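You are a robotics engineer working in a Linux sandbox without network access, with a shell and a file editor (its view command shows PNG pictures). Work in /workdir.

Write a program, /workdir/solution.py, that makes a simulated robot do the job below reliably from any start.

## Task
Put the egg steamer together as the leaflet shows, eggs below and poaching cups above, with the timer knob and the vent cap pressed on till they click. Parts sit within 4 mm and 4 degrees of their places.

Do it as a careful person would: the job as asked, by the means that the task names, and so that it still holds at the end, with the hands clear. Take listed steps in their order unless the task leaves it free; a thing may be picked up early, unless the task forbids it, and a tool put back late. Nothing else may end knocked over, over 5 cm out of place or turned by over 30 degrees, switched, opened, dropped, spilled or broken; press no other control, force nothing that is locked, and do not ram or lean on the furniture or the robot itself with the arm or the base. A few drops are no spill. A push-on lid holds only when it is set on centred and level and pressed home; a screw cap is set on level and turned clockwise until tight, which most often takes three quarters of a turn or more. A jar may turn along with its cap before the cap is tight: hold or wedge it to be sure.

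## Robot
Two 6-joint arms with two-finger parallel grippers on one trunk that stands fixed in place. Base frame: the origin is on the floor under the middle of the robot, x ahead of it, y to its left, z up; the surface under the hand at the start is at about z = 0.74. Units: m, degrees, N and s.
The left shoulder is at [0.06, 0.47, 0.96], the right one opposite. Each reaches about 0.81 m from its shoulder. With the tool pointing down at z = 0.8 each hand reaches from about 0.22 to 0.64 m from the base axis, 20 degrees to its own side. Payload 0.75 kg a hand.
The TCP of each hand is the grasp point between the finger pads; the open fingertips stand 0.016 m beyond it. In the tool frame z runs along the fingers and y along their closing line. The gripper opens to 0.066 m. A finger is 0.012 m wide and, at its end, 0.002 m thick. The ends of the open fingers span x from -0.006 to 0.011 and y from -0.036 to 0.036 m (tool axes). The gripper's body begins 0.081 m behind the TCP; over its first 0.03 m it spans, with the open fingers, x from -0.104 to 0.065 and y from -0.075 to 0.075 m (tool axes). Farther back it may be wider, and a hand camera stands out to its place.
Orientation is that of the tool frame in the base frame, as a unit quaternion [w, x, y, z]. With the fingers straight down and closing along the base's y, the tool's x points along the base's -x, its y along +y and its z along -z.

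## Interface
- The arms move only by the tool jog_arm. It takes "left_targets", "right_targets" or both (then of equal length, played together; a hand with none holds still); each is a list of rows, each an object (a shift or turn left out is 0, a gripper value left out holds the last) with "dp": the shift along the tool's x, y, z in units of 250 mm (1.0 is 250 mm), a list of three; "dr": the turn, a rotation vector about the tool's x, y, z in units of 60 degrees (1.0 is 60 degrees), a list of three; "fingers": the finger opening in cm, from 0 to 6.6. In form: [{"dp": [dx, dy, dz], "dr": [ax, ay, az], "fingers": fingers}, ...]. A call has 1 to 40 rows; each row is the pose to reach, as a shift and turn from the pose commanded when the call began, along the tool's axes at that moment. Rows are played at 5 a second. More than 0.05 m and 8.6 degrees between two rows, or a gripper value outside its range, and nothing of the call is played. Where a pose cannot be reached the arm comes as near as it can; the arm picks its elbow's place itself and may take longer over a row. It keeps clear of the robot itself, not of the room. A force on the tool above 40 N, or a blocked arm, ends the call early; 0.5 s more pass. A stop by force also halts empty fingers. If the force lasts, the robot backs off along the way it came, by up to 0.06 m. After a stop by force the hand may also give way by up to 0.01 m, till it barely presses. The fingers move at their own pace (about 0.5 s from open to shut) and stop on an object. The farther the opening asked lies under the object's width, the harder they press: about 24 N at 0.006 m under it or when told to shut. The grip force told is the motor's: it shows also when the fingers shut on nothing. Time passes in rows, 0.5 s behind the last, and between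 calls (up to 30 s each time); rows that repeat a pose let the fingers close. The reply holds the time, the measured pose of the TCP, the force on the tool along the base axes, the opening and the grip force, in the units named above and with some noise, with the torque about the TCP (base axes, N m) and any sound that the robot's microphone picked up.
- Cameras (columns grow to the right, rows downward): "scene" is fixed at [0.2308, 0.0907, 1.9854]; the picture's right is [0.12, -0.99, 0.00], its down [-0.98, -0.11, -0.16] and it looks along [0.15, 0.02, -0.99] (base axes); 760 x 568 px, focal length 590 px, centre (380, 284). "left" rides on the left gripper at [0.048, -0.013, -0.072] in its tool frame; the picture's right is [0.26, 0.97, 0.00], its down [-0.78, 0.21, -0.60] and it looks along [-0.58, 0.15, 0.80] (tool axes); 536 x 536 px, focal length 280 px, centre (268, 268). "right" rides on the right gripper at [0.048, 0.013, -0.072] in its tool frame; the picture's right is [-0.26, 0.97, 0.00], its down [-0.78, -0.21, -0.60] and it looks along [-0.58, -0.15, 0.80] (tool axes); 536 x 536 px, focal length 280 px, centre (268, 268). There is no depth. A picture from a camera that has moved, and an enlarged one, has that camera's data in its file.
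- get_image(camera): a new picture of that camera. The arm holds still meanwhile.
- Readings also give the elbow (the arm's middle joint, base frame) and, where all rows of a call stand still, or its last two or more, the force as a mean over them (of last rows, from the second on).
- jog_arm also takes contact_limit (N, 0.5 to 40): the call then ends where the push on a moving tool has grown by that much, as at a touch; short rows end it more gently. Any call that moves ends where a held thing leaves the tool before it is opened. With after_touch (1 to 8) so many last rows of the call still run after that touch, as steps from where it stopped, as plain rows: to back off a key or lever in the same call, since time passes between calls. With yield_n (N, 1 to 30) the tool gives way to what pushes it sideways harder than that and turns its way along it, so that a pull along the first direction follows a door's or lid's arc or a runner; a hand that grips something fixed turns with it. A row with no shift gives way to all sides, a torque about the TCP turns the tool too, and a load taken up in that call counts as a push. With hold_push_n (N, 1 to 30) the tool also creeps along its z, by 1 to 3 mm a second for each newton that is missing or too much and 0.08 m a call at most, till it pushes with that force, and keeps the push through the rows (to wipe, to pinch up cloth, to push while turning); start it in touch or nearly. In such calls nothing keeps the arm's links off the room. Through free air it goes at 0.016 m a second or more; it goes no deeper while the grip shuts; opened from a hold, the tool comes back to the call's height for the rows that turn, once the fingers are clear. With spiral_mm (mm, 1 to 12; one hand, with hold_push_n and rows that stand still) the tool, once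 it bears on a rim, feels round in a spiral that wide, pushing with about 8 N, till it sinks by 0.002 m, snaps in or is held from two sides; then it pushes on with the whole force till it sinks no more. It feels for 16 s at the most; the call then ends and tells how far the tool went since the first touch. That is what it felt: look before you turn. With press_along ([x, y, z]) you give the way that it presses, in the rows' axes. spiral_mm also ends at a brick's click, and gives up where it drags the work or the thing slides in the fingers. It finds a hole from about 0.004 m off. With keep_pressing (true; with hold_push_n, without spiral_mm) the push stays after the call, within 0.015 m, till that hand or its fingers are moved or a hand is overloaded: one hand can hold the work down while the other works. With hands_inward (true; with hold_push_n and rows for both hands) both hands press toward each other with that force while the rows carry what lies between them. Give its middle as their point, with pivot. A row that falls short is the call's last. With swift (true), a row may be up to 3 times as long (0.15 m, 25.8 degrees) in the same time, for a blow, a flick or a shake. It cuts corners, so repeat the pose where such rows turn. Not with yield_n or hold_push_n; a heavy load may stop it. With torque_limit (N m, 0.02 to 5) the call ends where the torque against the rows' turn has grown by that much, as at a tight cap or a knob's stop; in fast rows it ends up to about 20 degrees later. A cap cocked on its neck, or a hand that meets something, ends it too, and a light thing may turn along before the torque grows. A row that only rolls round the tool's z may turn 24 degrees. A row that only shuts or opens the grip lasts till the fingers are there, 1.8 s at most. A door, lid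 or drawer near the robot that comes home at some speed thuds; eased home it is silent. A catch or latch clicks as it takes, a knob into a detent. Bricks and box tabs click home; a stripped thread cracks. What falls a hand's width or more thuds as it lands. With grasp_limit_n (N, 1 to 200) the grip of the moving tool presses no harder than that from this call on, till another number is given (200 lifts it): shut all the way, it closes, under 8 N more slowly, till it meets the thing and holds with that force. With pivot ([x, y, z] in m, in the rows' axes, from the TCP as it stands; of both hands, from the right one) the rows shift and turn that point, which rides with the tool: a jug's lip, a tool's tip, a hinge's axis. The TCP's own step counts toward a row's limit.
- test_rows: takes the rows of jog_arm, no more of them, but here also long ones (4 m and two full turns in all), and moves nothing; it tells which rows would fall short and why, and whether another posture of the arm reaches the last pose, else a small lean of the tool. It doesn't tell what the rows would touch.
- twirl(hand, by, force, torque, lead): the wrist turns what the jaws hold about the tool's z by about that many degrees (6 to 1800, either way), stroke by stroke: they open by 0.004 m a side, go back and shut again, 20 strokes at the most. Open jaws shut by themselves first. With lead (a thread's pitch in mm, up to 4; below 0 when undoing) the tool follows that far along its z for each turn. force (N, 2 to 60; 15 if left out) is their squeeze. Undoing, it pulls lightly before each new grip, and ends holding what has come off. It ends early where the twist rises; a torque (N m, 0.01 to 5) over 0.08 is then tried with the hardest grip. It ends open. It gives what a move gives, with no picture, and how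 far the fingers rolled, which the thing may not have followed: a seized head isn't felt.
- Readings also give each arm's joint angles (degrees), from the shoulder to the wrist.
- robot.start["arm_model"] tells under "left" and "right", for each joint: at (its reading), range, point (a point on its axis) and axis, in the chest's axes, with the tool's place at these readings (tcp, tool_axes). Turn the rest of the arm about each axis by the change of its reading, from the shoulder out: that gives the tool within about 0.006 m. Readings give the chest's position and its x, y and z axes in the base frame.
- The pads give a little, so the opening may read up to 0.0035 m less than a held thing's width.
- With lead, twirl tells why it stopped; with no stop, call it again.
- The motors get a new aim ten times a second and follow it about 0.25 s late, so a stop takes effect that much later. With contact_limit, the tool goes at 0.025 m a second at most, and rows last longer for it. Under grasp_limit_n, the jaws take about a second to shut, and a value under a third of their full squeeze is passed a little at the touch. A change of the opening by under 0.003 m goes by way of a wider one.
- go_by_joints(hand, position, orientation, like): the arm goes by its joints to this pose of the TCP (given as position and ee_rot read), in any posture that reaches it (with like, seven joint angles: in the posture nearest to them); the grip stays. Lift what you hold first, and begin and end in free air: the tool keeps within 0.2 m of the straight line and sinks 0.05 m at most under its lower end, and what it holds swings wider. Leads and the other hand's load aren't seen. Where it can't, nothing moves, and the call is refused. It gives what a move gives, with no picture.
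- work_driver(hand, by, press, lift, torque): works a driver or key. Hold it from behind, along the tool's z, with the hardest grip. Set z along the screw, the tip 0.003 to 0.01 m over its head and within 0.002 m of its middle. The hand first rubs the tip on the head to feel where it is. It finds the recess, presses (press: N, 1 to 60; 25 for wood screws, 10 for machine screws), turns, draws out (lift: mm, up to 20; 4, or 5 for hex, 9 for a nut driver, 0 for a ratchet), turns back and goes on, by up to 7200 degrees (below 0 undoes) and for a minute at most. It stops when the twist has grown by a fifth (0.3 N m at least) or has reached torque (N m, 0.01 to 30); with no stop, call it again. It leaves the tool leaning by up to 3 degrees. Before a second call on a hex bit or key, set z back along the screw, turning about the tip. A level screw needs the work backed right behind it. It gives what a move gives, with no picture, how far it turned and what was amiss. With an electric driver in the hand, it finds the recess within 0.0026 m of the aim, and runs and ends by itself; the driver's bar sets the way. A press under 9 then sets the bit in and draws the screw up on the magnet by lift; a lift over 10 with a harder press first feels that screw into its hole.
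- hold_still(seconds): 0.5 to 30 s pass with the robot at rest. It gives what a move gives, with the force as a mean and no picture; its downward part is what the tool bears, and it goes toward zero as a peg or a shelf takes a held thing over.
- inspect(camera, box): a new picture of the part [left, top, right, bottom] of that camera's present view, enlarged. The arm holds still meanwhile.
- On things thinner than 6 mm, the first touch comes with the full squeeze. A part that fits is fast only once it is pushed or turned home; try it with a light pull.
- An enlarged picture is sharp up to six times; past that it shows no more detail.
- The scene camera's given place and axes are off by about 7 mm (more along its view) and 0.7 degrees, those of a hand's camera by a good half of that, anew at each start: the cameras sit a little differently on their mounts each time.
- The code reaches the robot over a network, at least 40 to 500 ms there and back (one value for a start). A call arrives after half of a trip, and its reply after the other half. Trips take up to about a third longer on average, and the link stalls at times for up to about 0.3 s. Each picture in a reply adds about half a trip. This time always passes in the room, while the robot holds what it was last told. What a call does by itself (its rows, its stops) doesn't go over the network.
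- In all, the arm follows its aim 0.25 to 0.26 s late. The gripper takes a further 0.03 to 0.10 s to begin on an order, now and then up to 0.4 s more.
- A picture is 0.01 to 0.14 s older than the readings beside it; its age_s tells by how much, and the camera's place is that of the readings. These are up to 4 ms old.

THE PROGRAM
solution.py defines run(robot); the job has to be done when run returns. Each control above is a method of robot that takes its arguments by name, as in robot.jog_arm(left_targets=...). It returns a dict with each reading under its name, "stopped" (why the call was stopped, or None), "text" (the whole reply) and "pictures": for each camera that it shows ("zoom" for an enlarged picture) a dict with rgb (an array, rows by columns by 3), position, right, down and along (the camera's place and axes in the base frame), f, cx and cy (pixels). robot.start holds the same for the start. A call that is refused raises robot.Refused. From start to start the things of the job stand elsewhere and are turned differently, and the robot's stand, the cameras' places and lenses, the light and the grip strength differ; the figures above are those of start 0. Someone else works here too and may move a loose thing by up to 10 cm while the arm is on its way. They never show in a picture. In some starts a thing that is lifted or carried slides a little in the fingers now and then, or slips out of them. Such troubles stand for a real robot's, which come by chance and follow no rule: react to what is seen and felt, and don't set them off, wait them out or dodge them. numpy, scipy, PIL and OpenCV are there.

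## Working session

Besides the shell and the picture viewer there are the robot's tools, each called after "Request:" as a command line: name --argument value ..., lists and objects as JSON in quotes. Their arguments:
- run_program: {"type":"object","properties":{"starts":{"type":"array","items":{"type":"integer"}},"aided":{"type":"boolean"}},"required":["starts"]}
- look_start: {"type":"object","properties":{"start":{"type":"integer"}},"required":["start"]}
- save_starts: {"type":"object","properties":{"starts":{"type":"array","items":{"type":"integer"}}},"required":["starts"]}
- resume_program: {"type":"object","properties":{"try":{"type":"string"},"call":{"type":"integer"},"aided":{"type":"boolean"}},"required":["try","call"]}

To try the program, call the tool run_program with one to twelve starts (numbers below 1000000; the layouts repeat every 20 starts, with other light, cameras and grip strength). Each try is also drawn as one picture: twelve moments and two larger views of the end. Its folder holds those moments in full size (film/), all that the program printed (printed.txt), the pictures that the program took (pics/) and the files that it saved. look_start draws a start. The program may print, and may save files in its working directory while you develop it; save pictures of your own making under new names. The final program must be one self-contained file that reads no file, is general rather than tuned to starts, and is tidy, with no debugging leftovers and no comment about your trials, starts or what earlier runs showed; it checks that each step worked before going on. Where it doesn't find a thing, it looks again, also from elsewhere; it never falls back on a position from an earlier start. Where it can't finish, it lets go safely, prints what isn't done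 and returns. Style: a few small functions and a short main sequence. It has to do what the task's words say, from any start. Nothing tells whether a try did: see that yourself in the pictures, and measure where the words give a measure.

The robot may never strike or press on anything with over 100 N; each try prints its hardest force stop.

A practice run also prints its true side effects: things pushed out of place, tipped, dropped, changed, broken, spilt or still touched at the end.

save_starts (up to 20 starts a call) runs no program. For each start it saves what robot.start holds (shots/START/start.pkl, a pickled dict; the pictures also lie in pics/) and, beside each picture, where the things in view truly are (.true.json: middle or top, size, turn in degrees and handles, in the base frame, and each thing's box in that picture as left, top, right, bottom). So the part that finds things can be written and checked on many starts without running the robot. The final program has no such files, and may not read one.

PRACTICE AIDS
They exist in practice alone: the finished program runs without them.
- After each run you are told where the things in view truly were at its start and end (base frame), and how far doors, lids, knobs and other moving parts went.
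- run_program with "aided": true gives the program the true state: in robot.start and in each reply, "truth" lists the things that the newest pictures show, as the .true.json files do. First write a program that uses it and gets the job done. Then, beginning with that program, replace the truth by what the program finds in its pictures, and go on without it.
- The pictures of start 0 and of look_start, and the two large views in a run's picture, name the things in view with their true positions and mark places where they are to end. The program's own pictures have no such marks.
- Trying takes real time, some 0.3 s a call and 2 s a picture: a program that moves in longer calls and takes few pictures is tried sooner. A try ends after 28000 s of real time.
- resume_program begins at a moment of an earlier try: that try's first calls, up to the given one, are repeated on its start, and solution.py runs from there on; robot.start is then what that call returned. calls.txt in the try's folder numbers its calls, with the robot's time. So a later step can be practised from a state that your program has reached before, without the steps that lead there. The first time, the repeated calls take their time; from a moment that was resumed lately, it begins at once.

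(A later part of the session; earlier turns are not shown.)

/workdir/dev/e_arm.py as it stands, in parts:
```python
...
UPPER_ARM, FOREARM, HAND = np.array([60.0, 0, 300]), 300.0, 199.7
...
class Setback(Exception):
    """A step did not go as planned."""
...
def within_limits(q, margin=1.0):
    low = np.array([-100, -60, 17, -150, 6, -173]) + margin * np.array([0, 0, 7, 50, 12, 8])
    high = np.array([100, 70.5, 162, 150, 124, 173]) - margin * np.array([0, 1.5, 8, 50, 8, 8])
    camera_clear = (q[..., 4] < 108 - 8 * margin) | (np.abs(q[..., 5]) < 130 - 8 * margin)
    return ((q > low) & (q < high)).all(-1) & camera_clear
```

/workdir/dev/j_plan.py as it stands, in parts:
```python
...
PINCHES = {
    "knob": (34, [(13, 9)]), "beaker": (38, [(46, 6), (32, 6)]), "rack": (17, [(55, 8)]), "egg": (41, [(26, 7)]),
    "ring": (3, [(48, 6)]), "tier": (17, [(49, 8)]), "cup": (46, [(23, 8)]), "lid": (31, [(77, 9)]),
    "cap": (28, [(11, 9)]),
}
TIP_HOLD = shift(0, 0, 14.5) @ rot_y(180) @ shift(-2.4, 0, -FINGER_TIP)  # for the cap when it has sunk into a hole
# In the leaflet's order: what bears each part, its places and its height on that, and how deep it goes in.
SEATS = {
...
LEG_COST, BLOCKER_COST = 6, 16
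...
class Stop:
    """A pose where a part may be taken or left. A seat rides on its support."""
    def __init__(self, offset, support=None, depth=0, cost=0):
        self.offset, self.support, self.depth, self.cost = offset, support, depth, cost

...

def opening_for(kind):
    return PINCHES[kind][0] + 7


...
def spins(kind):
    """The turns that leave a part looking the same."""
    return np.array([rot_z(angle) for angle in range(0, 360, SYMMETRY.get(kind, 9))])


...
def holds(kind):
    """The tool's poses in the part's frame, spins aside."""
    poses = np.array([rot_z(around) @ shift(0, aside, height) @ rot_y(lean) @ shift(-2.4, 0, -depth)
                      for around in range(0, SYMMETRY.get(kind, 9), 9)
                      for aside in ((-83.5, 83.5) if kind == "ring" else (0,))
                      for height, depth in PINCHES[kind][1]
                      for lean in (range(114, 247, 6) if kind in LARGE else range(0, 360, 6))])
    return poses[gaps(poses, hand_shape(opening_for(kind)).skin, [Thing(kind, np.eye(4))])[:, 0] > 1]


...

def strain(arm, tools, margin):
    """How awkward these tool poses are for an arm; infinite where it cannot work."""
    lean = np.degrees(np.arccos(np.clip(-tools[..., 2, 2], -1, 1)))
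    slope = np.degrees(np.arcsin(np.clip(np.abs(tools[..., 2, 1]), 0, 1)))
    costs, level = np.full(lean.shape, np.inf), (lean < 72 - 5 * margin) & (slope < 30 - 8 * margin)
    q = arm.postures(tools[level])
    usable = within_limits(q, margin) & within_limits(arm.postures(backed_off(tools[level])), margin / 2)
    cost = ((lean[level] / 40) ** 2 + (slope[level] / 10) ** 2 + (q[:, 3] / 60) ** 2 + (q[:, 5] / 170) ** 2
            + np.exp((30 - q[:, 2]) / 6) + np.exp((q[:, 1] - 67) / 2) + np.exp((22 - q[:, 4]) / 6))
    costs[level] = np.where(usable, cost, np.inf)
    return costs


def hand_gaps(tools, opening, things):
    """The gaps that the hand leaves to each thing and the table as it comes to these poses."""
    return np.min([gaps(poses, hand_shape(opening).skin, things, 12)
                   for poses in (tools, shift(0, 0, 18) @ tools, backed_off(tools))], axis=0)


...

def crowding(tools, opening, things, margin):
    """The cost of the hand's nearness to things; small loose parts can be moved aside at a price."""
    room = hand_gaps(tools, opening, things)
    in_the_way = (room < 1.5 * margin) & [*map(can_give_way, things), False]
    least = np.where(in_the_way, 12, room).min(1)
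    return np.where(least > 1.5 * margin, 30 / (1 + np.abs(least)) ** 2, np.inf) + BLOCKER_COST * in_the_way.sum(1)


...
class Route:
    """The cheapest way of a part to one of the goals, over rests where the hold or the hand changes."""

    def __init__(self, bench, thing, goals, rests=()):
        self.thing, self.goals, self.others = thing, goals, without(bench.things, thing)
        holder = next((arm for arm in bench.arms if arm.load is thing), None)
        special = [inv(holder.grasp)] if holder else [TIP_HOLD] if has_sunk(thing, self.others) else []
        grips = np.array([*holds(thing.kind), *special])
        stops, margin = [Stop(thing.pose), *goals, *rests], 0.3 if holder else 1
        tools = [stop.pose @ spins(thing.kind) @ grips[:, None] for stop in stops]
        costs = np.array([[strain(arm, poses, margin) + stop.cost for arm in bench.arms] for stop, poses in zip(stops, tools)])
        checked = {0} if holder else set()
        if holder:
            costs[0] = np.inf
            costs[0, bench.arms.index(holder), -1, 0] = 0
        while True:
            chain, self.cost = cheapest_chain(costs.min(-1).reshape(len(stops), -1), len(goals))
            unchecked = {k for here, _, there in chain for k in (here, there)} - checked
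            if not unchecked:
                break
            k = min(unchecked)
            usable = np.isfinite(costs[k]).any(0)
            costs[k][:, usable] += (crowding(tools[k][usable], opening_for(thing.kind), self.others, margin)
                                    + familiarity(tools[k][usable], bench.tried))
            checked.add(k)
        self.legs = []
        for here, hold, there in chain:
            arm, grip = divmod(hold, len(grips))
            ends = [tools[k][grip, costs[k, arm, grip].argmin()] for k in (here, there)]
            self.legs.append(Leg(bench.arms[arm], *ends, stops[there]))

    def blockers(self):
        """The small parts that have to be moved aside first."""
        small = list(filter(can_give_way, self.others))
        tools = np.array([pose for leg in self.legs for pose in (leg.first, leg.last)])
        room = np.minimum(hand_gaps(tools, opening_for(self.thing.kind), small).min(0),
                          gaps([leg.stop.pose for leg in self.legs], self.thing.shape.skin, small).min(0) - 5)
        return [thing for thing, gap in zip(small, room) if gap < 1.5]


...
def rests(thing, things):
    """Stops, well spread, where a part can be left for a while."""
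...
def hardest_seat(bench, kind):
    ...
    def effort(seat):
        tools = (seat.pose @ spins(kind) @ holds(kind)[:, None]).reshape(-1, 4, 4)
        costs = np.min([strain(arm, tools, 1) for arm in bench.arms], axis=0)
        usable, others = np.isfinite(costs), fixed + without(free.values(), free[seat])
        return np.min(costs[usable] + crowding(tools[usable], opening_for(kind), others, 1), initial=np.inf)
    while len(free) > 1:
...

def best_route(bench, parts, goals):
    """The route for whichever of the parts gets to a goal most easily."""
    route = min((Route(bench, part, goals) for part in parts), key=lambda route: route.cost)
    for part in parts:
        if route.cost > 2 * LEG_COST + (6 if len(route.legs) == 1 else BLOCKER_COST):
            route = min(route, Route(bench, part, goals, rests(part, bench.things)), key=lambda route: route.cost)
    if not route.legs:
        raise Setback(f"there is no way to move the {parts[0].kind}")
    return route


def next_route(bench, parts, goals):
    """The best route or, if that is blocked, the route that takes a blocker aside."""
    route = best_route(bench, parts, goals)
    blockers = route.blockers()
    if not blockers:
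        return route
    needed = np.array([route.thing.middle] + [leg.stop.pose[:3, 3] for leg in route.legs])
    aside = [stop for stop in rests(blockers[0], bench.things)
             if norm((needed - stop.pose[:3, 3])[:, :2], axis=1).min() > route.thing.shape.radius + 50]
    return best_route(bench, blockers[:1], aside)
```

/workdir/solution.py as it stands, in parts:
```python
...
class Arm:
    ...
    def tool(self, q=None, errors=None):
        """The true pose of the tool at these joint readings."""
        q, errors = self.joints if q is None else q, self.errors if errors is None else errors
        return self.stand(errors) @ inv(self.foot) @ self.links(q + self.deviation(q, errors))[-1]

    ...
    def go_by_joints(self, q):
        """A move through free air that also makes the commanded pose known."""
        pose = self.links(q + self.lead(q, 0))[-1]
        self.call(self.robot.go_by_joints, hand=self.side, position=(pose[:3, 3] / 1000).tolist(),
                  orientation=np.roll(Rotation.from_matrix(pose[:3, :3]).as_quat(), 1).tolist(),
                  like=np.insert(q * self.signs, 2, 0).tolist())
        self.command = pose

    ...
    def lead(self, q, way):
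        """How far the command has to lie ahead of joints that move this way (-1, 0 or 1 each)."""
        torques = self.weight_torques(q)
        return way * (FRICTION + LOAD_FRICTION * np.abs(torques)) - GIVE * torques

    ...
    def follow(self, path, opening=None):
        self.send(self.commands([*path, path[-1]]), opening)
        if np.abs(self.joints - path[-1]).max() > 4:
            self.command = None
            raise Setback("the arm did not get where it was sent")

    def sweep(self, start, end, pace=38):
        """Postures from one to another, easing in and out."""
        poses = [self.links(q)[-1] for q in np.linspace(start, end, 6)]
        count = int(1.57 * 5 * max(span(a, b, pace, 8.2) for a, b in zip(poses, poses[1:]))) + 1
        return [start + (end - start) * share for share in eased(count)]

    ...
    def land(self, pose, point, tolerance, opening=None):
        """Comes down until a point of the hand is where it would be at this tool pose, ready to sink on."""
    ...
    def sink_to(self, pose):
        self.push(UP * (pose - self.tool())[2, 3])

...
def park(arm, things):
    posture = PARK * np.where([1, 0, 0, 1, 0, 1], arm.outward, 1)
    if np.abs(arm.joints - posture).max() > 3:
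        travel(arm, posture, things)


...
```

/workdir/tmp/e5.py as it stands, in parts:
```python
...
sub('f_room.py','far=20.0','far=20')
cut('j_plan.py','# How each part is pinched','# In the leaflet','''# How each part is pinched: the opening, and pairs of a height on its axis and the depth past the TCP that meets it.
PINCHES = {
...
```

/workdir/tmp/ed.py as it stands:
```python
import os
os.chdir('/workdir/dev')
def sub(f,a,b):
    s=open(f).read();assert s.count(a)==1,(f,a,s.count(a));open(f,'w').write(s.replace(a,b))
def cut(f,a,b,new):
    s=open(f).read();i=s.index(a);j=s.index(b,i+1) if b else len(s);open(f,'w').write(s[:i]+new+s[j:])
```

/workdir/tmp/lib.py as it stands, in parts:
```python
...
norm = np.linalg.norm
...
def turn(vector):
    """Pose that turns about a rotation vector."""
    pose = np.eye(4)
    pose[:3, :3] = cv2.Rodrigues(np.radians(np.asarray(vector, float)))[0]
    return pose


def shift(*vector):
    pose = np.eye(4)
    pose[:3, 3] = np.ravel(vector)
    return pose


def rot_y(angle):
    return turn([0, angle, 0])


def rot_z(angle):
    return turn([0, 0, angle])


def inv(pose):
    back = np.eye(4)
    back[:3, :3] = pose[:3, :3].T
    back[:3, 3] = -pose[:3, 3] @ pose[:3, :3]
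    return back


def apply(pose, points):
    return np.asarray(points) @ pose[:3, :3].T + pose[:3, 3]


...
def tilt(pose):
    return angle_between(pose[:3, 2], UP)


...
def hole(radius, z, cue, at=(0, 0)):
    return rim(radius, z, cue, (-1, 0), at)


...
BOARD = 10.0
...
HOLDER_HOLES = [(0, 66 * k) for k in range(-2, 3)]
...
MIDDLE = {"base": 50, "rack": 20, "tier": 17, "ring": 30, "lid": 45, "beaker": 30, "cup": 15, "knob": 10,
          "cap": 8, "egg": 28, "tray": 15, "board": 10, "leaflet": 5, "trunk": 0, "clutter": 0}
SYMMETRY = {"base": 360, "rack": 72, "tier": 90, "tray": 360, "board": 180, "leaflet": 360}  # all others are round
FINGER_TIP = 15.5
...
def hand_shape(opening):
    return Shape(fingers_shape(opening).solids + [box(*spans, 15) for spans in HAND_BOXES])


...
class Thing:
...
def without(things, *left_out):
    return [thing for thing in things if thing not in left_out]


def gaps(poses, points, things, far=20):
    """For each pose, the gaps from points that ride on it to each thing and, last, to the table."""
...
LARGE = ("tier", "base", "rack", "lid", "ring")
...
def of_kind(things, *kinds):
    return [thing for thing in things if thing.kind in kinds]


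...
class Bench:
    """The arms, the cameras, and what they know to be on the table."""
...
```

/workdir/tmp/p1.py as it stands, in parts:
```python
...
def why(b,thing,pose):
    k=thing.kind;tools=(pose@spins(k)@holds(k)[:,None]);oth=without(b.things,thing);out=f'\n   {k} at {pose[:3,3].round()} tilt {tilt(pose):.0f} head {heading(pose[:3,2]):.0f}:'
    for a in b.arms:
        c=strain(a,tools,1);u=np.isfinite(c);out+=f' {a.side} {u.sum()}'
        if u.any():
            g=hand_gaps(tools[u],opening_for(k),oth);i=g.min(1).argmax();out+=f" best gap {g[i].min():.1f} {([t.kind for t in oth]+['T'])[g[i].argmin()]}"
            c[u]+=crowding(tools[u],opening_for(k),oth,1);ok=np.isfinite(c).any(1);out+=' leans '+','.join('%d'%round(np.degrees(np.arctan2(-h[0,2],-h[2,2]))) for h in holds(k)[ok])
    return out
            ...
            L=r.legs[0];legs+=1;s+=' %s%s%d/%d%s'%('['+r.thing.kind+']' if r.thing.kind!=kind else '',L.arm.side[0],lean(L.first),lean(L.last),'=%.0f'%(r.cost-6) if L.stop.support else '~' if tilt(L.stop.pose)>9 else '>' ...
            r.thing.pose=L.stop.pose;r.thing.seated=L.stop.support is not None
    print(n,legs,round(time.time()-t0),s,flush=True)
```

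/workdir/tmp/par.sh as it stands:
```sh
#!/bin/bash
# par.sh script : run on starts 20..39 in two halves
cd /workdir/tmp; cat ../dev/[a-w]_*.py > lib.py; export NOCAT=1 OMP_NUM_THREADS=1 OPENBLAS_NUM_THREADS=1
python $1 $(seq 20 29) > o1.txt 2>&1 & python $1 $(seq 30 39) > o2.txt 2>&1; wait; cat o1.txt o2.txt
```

```bash
cd /workdir/tmp && cat > e6.py <<'E'
from ed import *
cut('e_arm.py','    low = np.array([-100','    camera_clear','''    low = np.array([-100, -60, 17, -150, 4, -173]) + margin * np.array([0, 0, 7, 50, 8, 8])
    high = np.array([100, 70.3, 162, 150, 124, 173]) - margin * np.array([0, 1.5, 8, 50, 8, 8])
''')
cut('j_plan.py','TIP_HOLD =','# In the leaflet','')
sub('j_plan.py','''def opening_for(kind):
    return PINCHES[kind][0] + 7
''','''def opening_for(kind, margin=1):
    return PINCHES[kind][0] + round(3 + 4 * margin)


def pinch(height, depth, lean, skew=0, aside=0):
    return shift(0, aside, height) @ turn([skew, 0, 0]) @ rot_y(180 + lean) @ shift(-2.4, 0, -depth)
''')
cut('j_plan.py','    poses = np.array([rot_z(around) @ shift(0, aside','def strain','''    poses = np.array([rot_z(around) @ pinch(height, depth, lean, 0, aside)
                      for around in range(0, SYMMETRY.get(kind, 9), 9)
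                      for aside in ((-83.5, 83.5) if kind == "ring" else (0,))
                      for height, depth in PINCHES[kind][1]
                      for lean in (range(-68, 69, 4) if kind in LARGE else range(-180, 180, 3))])
    return poses[gaps(poses, hand_shape(opening_for(kind)).skin, [Thing(kind, np.eye(4))])[:, 0] > 1]


def makeshift_holds(thing, things):
    """Weaker holds, for a lying egg that is hard to reach and for the cap when it has sunk into a hole."""
    holes = apply(of_kind(things, "tray")[0].pose, [(*at, BOARD + MIDDLE["cap"]) for at in HOLDER_HOLES])
    if thing.kind == "cap" and norm(holes - thing.middle, axis=1).min() < 6:
        return [pinch(14.5, FINGER_TIP, 0)]
    if thing.kind == "egg" and tilt(thing.pose) > 60:
        return [pinch(27, 6, lean, skew) for skew in (-25, 25) for lean in range(-180, 180, 6)]
    return []


def backed_off(tools):
    """Where the hand looks from before it goes to these poses: the wrist raised, the fingers dipped."""
    dips = np.tile(np.eye(4), (len(tools), 1, 1))
    dips[:, :3, :3] = Rotation.from_rotvec(np.outer(tools[:, 2, 0], [0, -9, 0]), degrees=True).as_matrix()
    return shift(0, 0, 65) @ tools @ shift(0, 0, -HAND) @ dips @ shift(0, 0, HAND)


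''')
sub('j_plan.py','np.exp((22 - q[:, 4]) / 6)','np.exp((20 - q[:, 4]) / 8)')
sub('j_plan.py','def crowding(tools, opening, things, margin):','def crowding(tools, kind, things, margin):')
sub('j_plan.py','    room = hand_gaps(tools, opening, things)\n','    room = hand_gaps(tools, opening_for(kind, margin), things)\n')
sub('j_plan.py','crowding(tools[k][usable], opening_for(thing.kind), self.others, margin)','crowding(tools[k][usable], thing.kind, self.others, margin)')
sub('j_plan.py','crowding(tools[usable], opening_for(kind), others, 1)','crowding(tools[usable], kind, others, 1)')
cut('j_plan.py','    def __init__(self, bench, thing, goals','        while True:','''    def __init__(self, bench, thing, goals, rests, margin):
        self.thing, self.goals, self.margin, self.others = thing, goals, margin, without(bench.things, thing)
        holder = next((arm for arm in bench.arms if arm.load is thing), None)
        special = [inv(holder.grasp)] if holder else makeshift_holds(thing, self.others)
        grips, stops = np.array([*special, *holds(thing.kind)]), [Stop(thing.pose), *goals, *rests]
        tools = [stop.pose @ spins(thing.kind) @ grips[:, None] for stop in stops]
        costs = np.array([[strain(arm, poses, margin) + stop.cost for arm in bench.arms] for stop, poses in zip(stops, tools)])
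        checked = {0} if holder else set()
        if holder:
            costs[0] = np.inf
            costs[0, bench.arms.index(holder), 0, 0] = 0
        else:
            costs[:, :, :len(special)] += LEG_COST
''')
sub('j_plan.py','hand_gaps(tools, opening_for(self.thing.kind), small)','hand_gaps(tools, opening_for(self.thing.kind, self.margin), small)')
sub('j_plan.py','if gap < 1.5]','if gap < 1.5 * self.margin]')
cut('j_plan.py','def best_route(','def next_route','''def best_route(bench, parts, goals, margins=(1, 0.6, 0.3)):
    """The route for whichever of the parts gets to a goal most easily, with the widest margin that leaves one."""
    for margin in margins:
        route = min((Route(bench, part, goals, [], margin) for part in parts), key=lambda route: route.cost)
        for part in parts:
            if route.cost > 2 * LEG_COST + (6 if len(route.legs) == 1 else BLOCKER_COST):
                route = min(route, Route(bench, part, goals, rests(part, bench.things), margin), key=lambda route: route.cost)
        if route.legs:
            return route
    raise Setback(f"there is no way to move the {parts[0].kind}")


''')
E
python e6.py; sed -i 's/crowding(tools\[u\],opening_for(k),oth,1)/crowding(tools[u],k,oth,1)/; s/s+=. FAIL.+why/s+=" FAIL "+str(e)+why/' p1.py; sed -i "s/r.thing.pose=L.stop.pose;/s+='' if r.margin==1 else '(m%s)'%r.margin;r.thing.pose=L.stop.pose;/" p1.py;  time timeout 570 ./par.sh p1.py | cut -c1-420
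```

```text
20 23 20  knob: l30/29=4 beaker: r11/11~ l39/47=6 rack: l15/15=2 egg: l13/29=3 l41/41=5 l19/13~ l47/47=5 r35/54> l12/11=1 r38/50> l9/8=1 ring: l3/3=1 tier: r4/3> l32/31=2 cup: l13/32=3 l36/35=4 l14/14=2 l8/8=2 lid: r0/0> l32/31=2 cap: r11/12> l27/26=5
21 18 13  knob: r18/18=2 beaker: r33/33=3 rack: l13/20=2 egg: l32/33=3 r44/45=5 l18/18=2 l29/59=7 l3/8~ l59/35=6 ring: l3/3=1 tier: r56/56=6 cup: l35/35=4 l33/33=4 l14/14=2 l3/5~ l47/32=4 lid: r60/60=7 cap: l34/35=9
22 17 16  knob: r0/0=1 beaker: r11/12=1 rack: l20/19=2 egg: l6/33=3 r20/21=2 r14/15=2 l14/14=1 r3/7~ l41/54=6 ring: l3/4=1 tier: r36/36=3 cup: l33/33=4 r20/21=2 l14/15=2 l14/14=2 lid: r35/36=3 cap: r38/39=12
23 20 18  knob: r27/27=3 beaker: r42/42=4 rack: l11/11=1 egg: l22/23=2 l20/20=3 l22/65=8 r34/54=7 l5/13~ l43/50=6 ring: l3/3=0 tier: r3/3> l48/47=5 cup: l2/26=3 l23/23=3 l8/8=2 l29/29=4 lid: r7/8> l24/23=1 cap: r17/17> l24/23=5
24 16 13  knob: r3/3=1 beaker: r15/15=1 rack: l36/35=3 egg: r45/45=6 l29/29=3 r24/24=2 l24/23=2 l48/57=13 ring: l27/28=2 tier: r32/32=3 cup: r25/45=5 l13/29=3 r23/24=3 r20/21=3 lid: r36/36=3 cap: r38/39=11
25 18 16  knob: r21/21=3 beaker: r32/33=3 rack: l20/19=2 egg: l32/32=3 r45/45=6 l32/57=6 l20/65=9 r19/8~ l37/56=7 ring: l3/4=1 tier: r55/56=6 cup: l36/35=4 l32/32=4 l14/14=2 l6/11=2 lid: r60/60=7 cap: r0/0> l30/29=6
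26 20 30  knob: r0/0=1 beaker: r0/0=0 rack: l0/0> r36/36=3 egg: r41/42=5 r38/66=21(m0.3) r48/57=8 r44/63=10 FAIL there is no way to move the egg
   egg at [686.  55. 742.] tilt 1 head -100: left 0 right 0
   egg at [ 598. -157.  789.] tilt 0 head -112: left 0 right 452 best gap 7.4 rack leans -57,-54,-51,-48,-45,-42,-39,-36,-33,-30,-27,-24,-21,-18,-15,-12,12,15,18,21,24,27,30,33,36,39,42,45,48,51,54
 ring: [cup]l8/9> l7/8> r28/28=2 tier: r31/32=3 cup: r18/42=4 r27/45=4 r23/24=3 l3/3> r18/18=2 lid: r35/36=3 cap: r15/14> r36/36=6
27 16 10  knob: r3/3=1 beaker: r18/18=2 rack: l33/39=3 egg: r37/51=6 l32/32=3 r36/48=8 l23/23=2 l30/56=11 ring: l27/27=2 tier: r35/36=3 cup: r50/51=7 l30/29=4 r30/30=3 l29/29=4 lid: r33/40=3 cap: r42/42=10
28 17 12  knob: r18/17=2 beaker: r33/32=3 rack: l12/19=1 egg: l32/32=3 r44/44=5 l13/14=2 l23/65=11 l9/4~ l43/50=6 ring: l3/3=1 tier: r55/55=6 cup: l10/35=3 l30/32=4 l14/14=2 l11/11=2 lid: r60/59=7 cap: l4/29=4
29 17 17  knob: r3/2=1 beaker: r24/23=1 rack: l36/35=3 egg: r47/47=7 l30/29=3 r26/27=2 l26/65=11 l39/47=11 ring: l27/27=2 tier: r36/35=3 cup: r47/47=6 l29/29=3 r24/23=3 l29/29=4 lid: r39/39=3 cap: r5/6> r41/41=6
30 16 19  knob: r0/0=1 beaker: r9/9=1 rack: l15/15=2 egg: l14/29=3 r21/21=2 l18/17=1 r5/21> l12/11=1 FAIL there is no way to move the egg
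   egg at [655.  37. 741.] tilt 1 head -45: left 0 right 0
   egg at [469.  55. 789.] tilt 0 head -84: left 747 best gap 7.4 rack leans -66,-63,-60,-57,-54,-51,-48,-45,-42,-39,-36,-33,-30,-27,-24,-21,-18,-15,-12,-9,-6,-3,0,3,6,9,12,15,18,21,24,27,30,33,36,39,42,45,48,51,54,57,60,63 right 258 best gap 5.2 egg leans -66,-63,-60,-57,-54,-51,-48,-45,-42,-39,-36,-33,-30,33,36,39,42,45,48,51,54,57,60,63
 ring: l3/4=1 tier: r32/32=3 cup: l0/29=3 r20/21=2 l11/11=2 l11/11=2 lid: r36/36=3 cap: r36/36=7
31 18 12  knob: r3/3=1 beaker: r17/18=1 rack: l35/36=3 egg: r41/42=5 l29/59=7 l39/65> r27/27=2 l49/54=7 l7/1~ r41/54=6 ring: l27/27=2 tier: r31/32=3 cup: r24/45=4 l6/26=3 r24/24=2 r20/21=3 lid: r36/36=3 cap: r38/39=9
32 23 23  knob: r33/33> l30/30=4 beaker: l44/45=5 rack: l11/20=2 egg: l26/27=2 l22/24=5 l14/15=2 r28/60> l12/12=1 l32/19~ l46/48=6 ring: l3/3=0 tier: [cup]r0/0> r3/4> l20/20=1 cup: l26/27=4 l30/30=4 l11/44=4 r0/0> l9/9=1 lid: r19/20> l24/24=1 cap: l26/57=11
33 19 16  knob: r36/35=6 beaker: r41/41=4 rack: l11/11=1 egg: l24/23=2 l21/20=2 l11/11=1 l8/8=1 l5/5=1 ring: l3/3=0 tier: r0/0> l24/23=2 cup: l26/26=3 l23/23=3 l9/8=1 l7/12~ l36/44=5 lid: r7/8> l28/27=1 cap: l30/29=7
34 21 28  knob: r0/0>(m0.6) l56/56=23(m0.6) beaker: l33/32=3 rack: [cup]r0/0> l24/24> r16/16=1 egg: r29/30=2 r21/21=3 r21/21=2 l54/53=10 l22/24> r6/6=1 ring: l3/4> r4/3=0 tier: r20/20=2 cup: r1/29=3 r27/27=3 r18/18=2 r32/33=4 lid: r23/24=1 cap: r28/26=5
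35 25 43  knob: r0/0>(m0.3) l35/54~(m0.3) l29/60=11(m0.3) beaker: r32/33=3 rack: [cup]l2/2> [egg]l12/12> l0/0> r36/36=3 egg: r36/36=4 r38/39=4 r26/27=3 r15/15=1 r4/5~ r47/48=5 ring: l11/12> r4/4=1 tier: r27/28=2 cup: r39/39=4 r39/39=5 r14/21=4 l0/0> r15/15=2 lid: r31/32=2 cap: r9/8>(m0.3) r32/33=5
36 18 20  knob: r0/0=1 beaker: r15/15=1 rack: l40/39=4 egg: r28/45=5 l33/32=3 r23/24=3 l43/65=17 l27/40~ r41/53=7 ring: l27/27=2 tier: r32/32=3 cup: r21/45=6 l8/29=3 r24/24=3 l29/29=4 lid: r40/40=3 cap: l2/0> r39/39=7
37 16 9  knob: r3/3=1 beaker: r18/18=1 rack: l40/40=4 egg: r17/45=7 l20/36=2 r31/54=8 l1/27=2 l35/54=11 ring: l31/32=2 tier: r36/36=3 cup: r48/48=6 l15/33=3 r24/24=3 l10/30=3 lid: r40/40=3 cap: r39/39=9
38 18 14  knob: r18/18=2 beaker: r33/33=3 rack: l20/20=2 egg: l29/30=3 l30/30=6 l36/53=6 r10/4~ r43/51=5 l45/59=11 ring: l3/4=1 tier: r55/56=6 cup: l7/35=3 l33/33=4 l14/15=2 l11/12=2 lid: r60/60=7 cap: r20/21> l30/30=6
39 19 14  knob: r0/0=1 beaker: r5/6=1 rack: l0/0> r48/48=5 egg: r21/21=2 r20/21=3 r8/9=1 l34/54=6 l39/28~ r50/45=7 ring: l0/0> r44/44=6 tier: r16/16=1 cup: r27/27=3 r23/24=3 r8/9=2 r24/24=4 lid: r19/20=1 cap: r30/30=7
real	3m18.736s
user	5m45.750s
sys	0m15.120s
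```

```bash
cd /workdir && cat > dev/x8.py <<'E'
np.set_printoptions(precision=1,suppress=True,linewidth=200)
def run(robot):
    b=Bench(robot)
    for a in b.arms: a.go_by_joints(a.joints)
    b.park();a=b.arms[0]
    def go(q):
        q=np.array(q,float)
        try: a.follow(a.sweep(a.joints,q))
        except Setback as e: print('SETBACK',e)
        print(q,'cmd',q+a.lead(q,1),'->',a.joints,a.tool()[:3,3],a.reply['time'])
    go([45,45,55,0,30,0]);go([45,62,52,0,15,0]);go([45,68,50,0,8,0]);go([45,70,50,0,5,0]);print(a.reply['text'][:300]);go([45,71,50,0,5,0]);go([45,72,50,0,5,0]);print(a.reply['text'][:300]);go([45,73,50,0,10,0])
    go([45,66,50,0,2,0]);go([45,66,50,0,-8,0]);go([45,64,50,0,12,0])
    for q in([45,68,50,0,8,0],[44,69.5,50,10,5,-10]):
        P=a.tool(np.array(q,float));t=a.reply['time']
        try: a.land(shift(0,0,8)@P,[0,0,8],.6);print('landed',(a.tool()-P)[:3,3],a.reply['time']-t);a.sink_to(P);print('sunk',(a.tool()-P)[:3,3],a.joints)
        except Setback as e: print('SETBACK',e,a.joints)
E
cat dev/[a-w]_*.py dev/x8.py > solution.py
```

```text
(no output)
```

Request:
run_program --starts '[10]' --aided true

```text
start 10: the program ran to its end; ended at 34 s after 16 calls; force stops 0; side effects: none; picture: runs/012_start10/film.png
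truly, at the start (base frame, m): steamer base middle [0.513, -0.008, 0.772], turned -90.0 degrees; egg rack middle [0.341, 0.357, 0.781], turned 20.0 degrees; brown egg middle [0.56, 0.17, 0.768], turned -156.0 degrees; brown egg middle [0.425, 0.162, 0.765], turned -40.0 degrees; brown egg middle [0.659, 0.039, 0.768], turned 174.0 degrees; brown egg middle [0.372, 0.007, 0.781], turned -90.0 degrees; brown egg middle [0.314, -0.219, 0.77], turned 16.0 degrees; steam ring middle [0.58, 0.311, 0.78], turned 6.0 degrees; poaching tier middle [0.367, -0.33, 0.778], turned -90.0 degrees; poaching cup middle [0.304, 0.205, 0.765], turned -90.0 degrees; poaching cup middle [0.304, 0.127, 0.765], turned -90.0 degrees; poaching cup middle [0.278, 0.034, 0.765], turned 112.0 degrees; poaching cup middle [0.261, -0.046, 0.762], turned -61.0 degrees; domed lid middle [0.563, -0.33, 0.796], turned -90.0 degrees; water beaker middle [0.376, -0.12, 0.78], turned 175.0 degrees; vent cap middle [0.521, -0.212, 0.748], turned 7.0 degrees
truly, at the end (base frame, m): steamer base middle [0.513, -0.008, 0.772], turned -90.0 degrees; egg rack middle [0.341, 0.357, 0.781], turned 20.0 degrees; brown egg middle [0.56, 0.17, 0.768], turned -156.0 degrees; brown egg middle [0.425, 0.162, 0.765], turned -40.0 degrees; brown egg middle [0.659, 0.039, 0.768], turned 174.0 degrees; brown egg middle [0.372, 0.007, 0.781], turned -90.0 degrees; brown egg middle [0.314, -0.219, 0.77], turned 16.0 degrees; steam ring middle [0.58, 0.311, 0.78], turned 6.0 degrees; poaching tier middle [0.367, -0.33, 0.778], turned -90.0 degrees; poaching cup middle [0.304, 0.205, 0.765], turned -90.0 degrees; poaching cup middle [0.304, 0.127, 0.765], turned -90.0 degrees; poaching cup middle [0.278, 0.034,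 0.765], turned 112.0 degrees; poaching cup middle [0.261, -0.046, 0.762], turned -61.0 degrees; domed lid middle [0.563, -0.33, 0.796], turned -90.0 degrees; water beaker middle [0.376, -0.12, 0.78], turned 175.0 degrees; vent cap middle [0.521, -0.212, 0.748], turned 7.0 degrees
[45. 45. 55.  0. 30.  0.] cmd [45.3 44.2 55.   0.2 29.9  0.3] -> [44.9 45.1 54.6  0.3 30.5 -0.1] [557.7 966.5 949.7] 16.6
[45. 62. 52.  0. 15.  0.] cmd [45.3 61.2 52.1  0.2 14.9  0.3] -> [44.9 61.9 51.9 -0.3 15.3  0.5] [571.9 979.7 801.6] 18.8
[45. 68. 50.  0.  8.  0.] cmd [45.3 67.2 50.1  0.2  7.8  0.3] -> [45.  67.9 50.1 -0.7  7.9  0.7] [574.4 983.9 759.2] 20.0
[45. 70. 50.  0.  5.  0.] cmd [45.3 69.2 50.1  0.2  4.8  0.3] -> [45.  70.  49.7 -0.3  5.3 -0.1] [573.8 983.7 743.3] 21.1
time: 21.1
left_position: [0.5736, 0.9836, 0.7433]
left_ee_rot: [0.428, -0.342, 0.818, 0.175]
left_contact_force: [-6.5, -7.3, 3.6]
left_wrist_torque: [-0.05, 0.05, 0.01]
left_gripper_width: 0.066
left_finger_force: 0.2
left_joint angles: [-45.0, 70.0, 0.0, 49.7, 0.3, 5.3, 0.1]
left_elbow: [0.2741, 
[45. 71. 50.  0.  5.  0.] cmd [45.3 70.2 50.1  0.2  4.8  0.3] -> [45.  70.5 51.  -1.   4.5  1.6] [569.5 979.3 730.2] 22.1
[45. 72. 50.  0.  5.  0.] cmd [45.3 71.2 50.1  0.2  4.8  0.3] -> [45.  70.4 51.2 -1.1  4.4  1.7] [569.  978.8 729.3] 22.9
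time: 22.9
left_position: [0.5688, 0.9787, 0.7294]
left_ee_rot: [0.419, -0.336, 0.825, 0.175]
left_contact_force: [1.8, 1.3, 1.3]
left_wrist_torque: [-0.1, 0.05, -0.01]
left_gripper_width: 0.066
left_finger_force: 0.0
left_joint angles: [-45.0, 70.5, 0.0, 51.2, 1.1, 4.4, -1.7]
left_elbow: [0.274, 0.
[45. 73. 50.  0. 10.  0.] cmd [45.3 72.2 50.1  0.2  9.9  0.3] -> [45.  70.4 52.4  0.4  7.9  0.4] [559.4 969.3 711.6] 24.1
[45. 66. 50.  0.  2.  0.] cmd [45.3 65.2 50.1  0.2  1.8  0.3] -> [45.1 62.9 53.6 -3.  -0.7  3.4] [584.5 995.7 822.7] 26.3
[45. 66. 50.  0. -8.  0.] cmd [45.3 65.2 50.1  0.2 -8.2  0.3] -> [ 44.8  63.   53.7   1.7 -10.6  -0.9] [ 596.1 1000.5  852.4] 27.5
[45. 64. 50.  0. 12.  0.] cmd [45.3 63.2 50.1  0.2 11.8  0.3] -> [44.9 62.4 53.6 -0.6  9.6  1.5] [574.1 982.  798.3] 29.1
SETBACK the hand does not settle [44.9 64.  54.1 -1.8  6.2  2.7]
SETBACK the hand does not settle [ 43.9  65.5  54.3  16.9   3.  -15.7]
```

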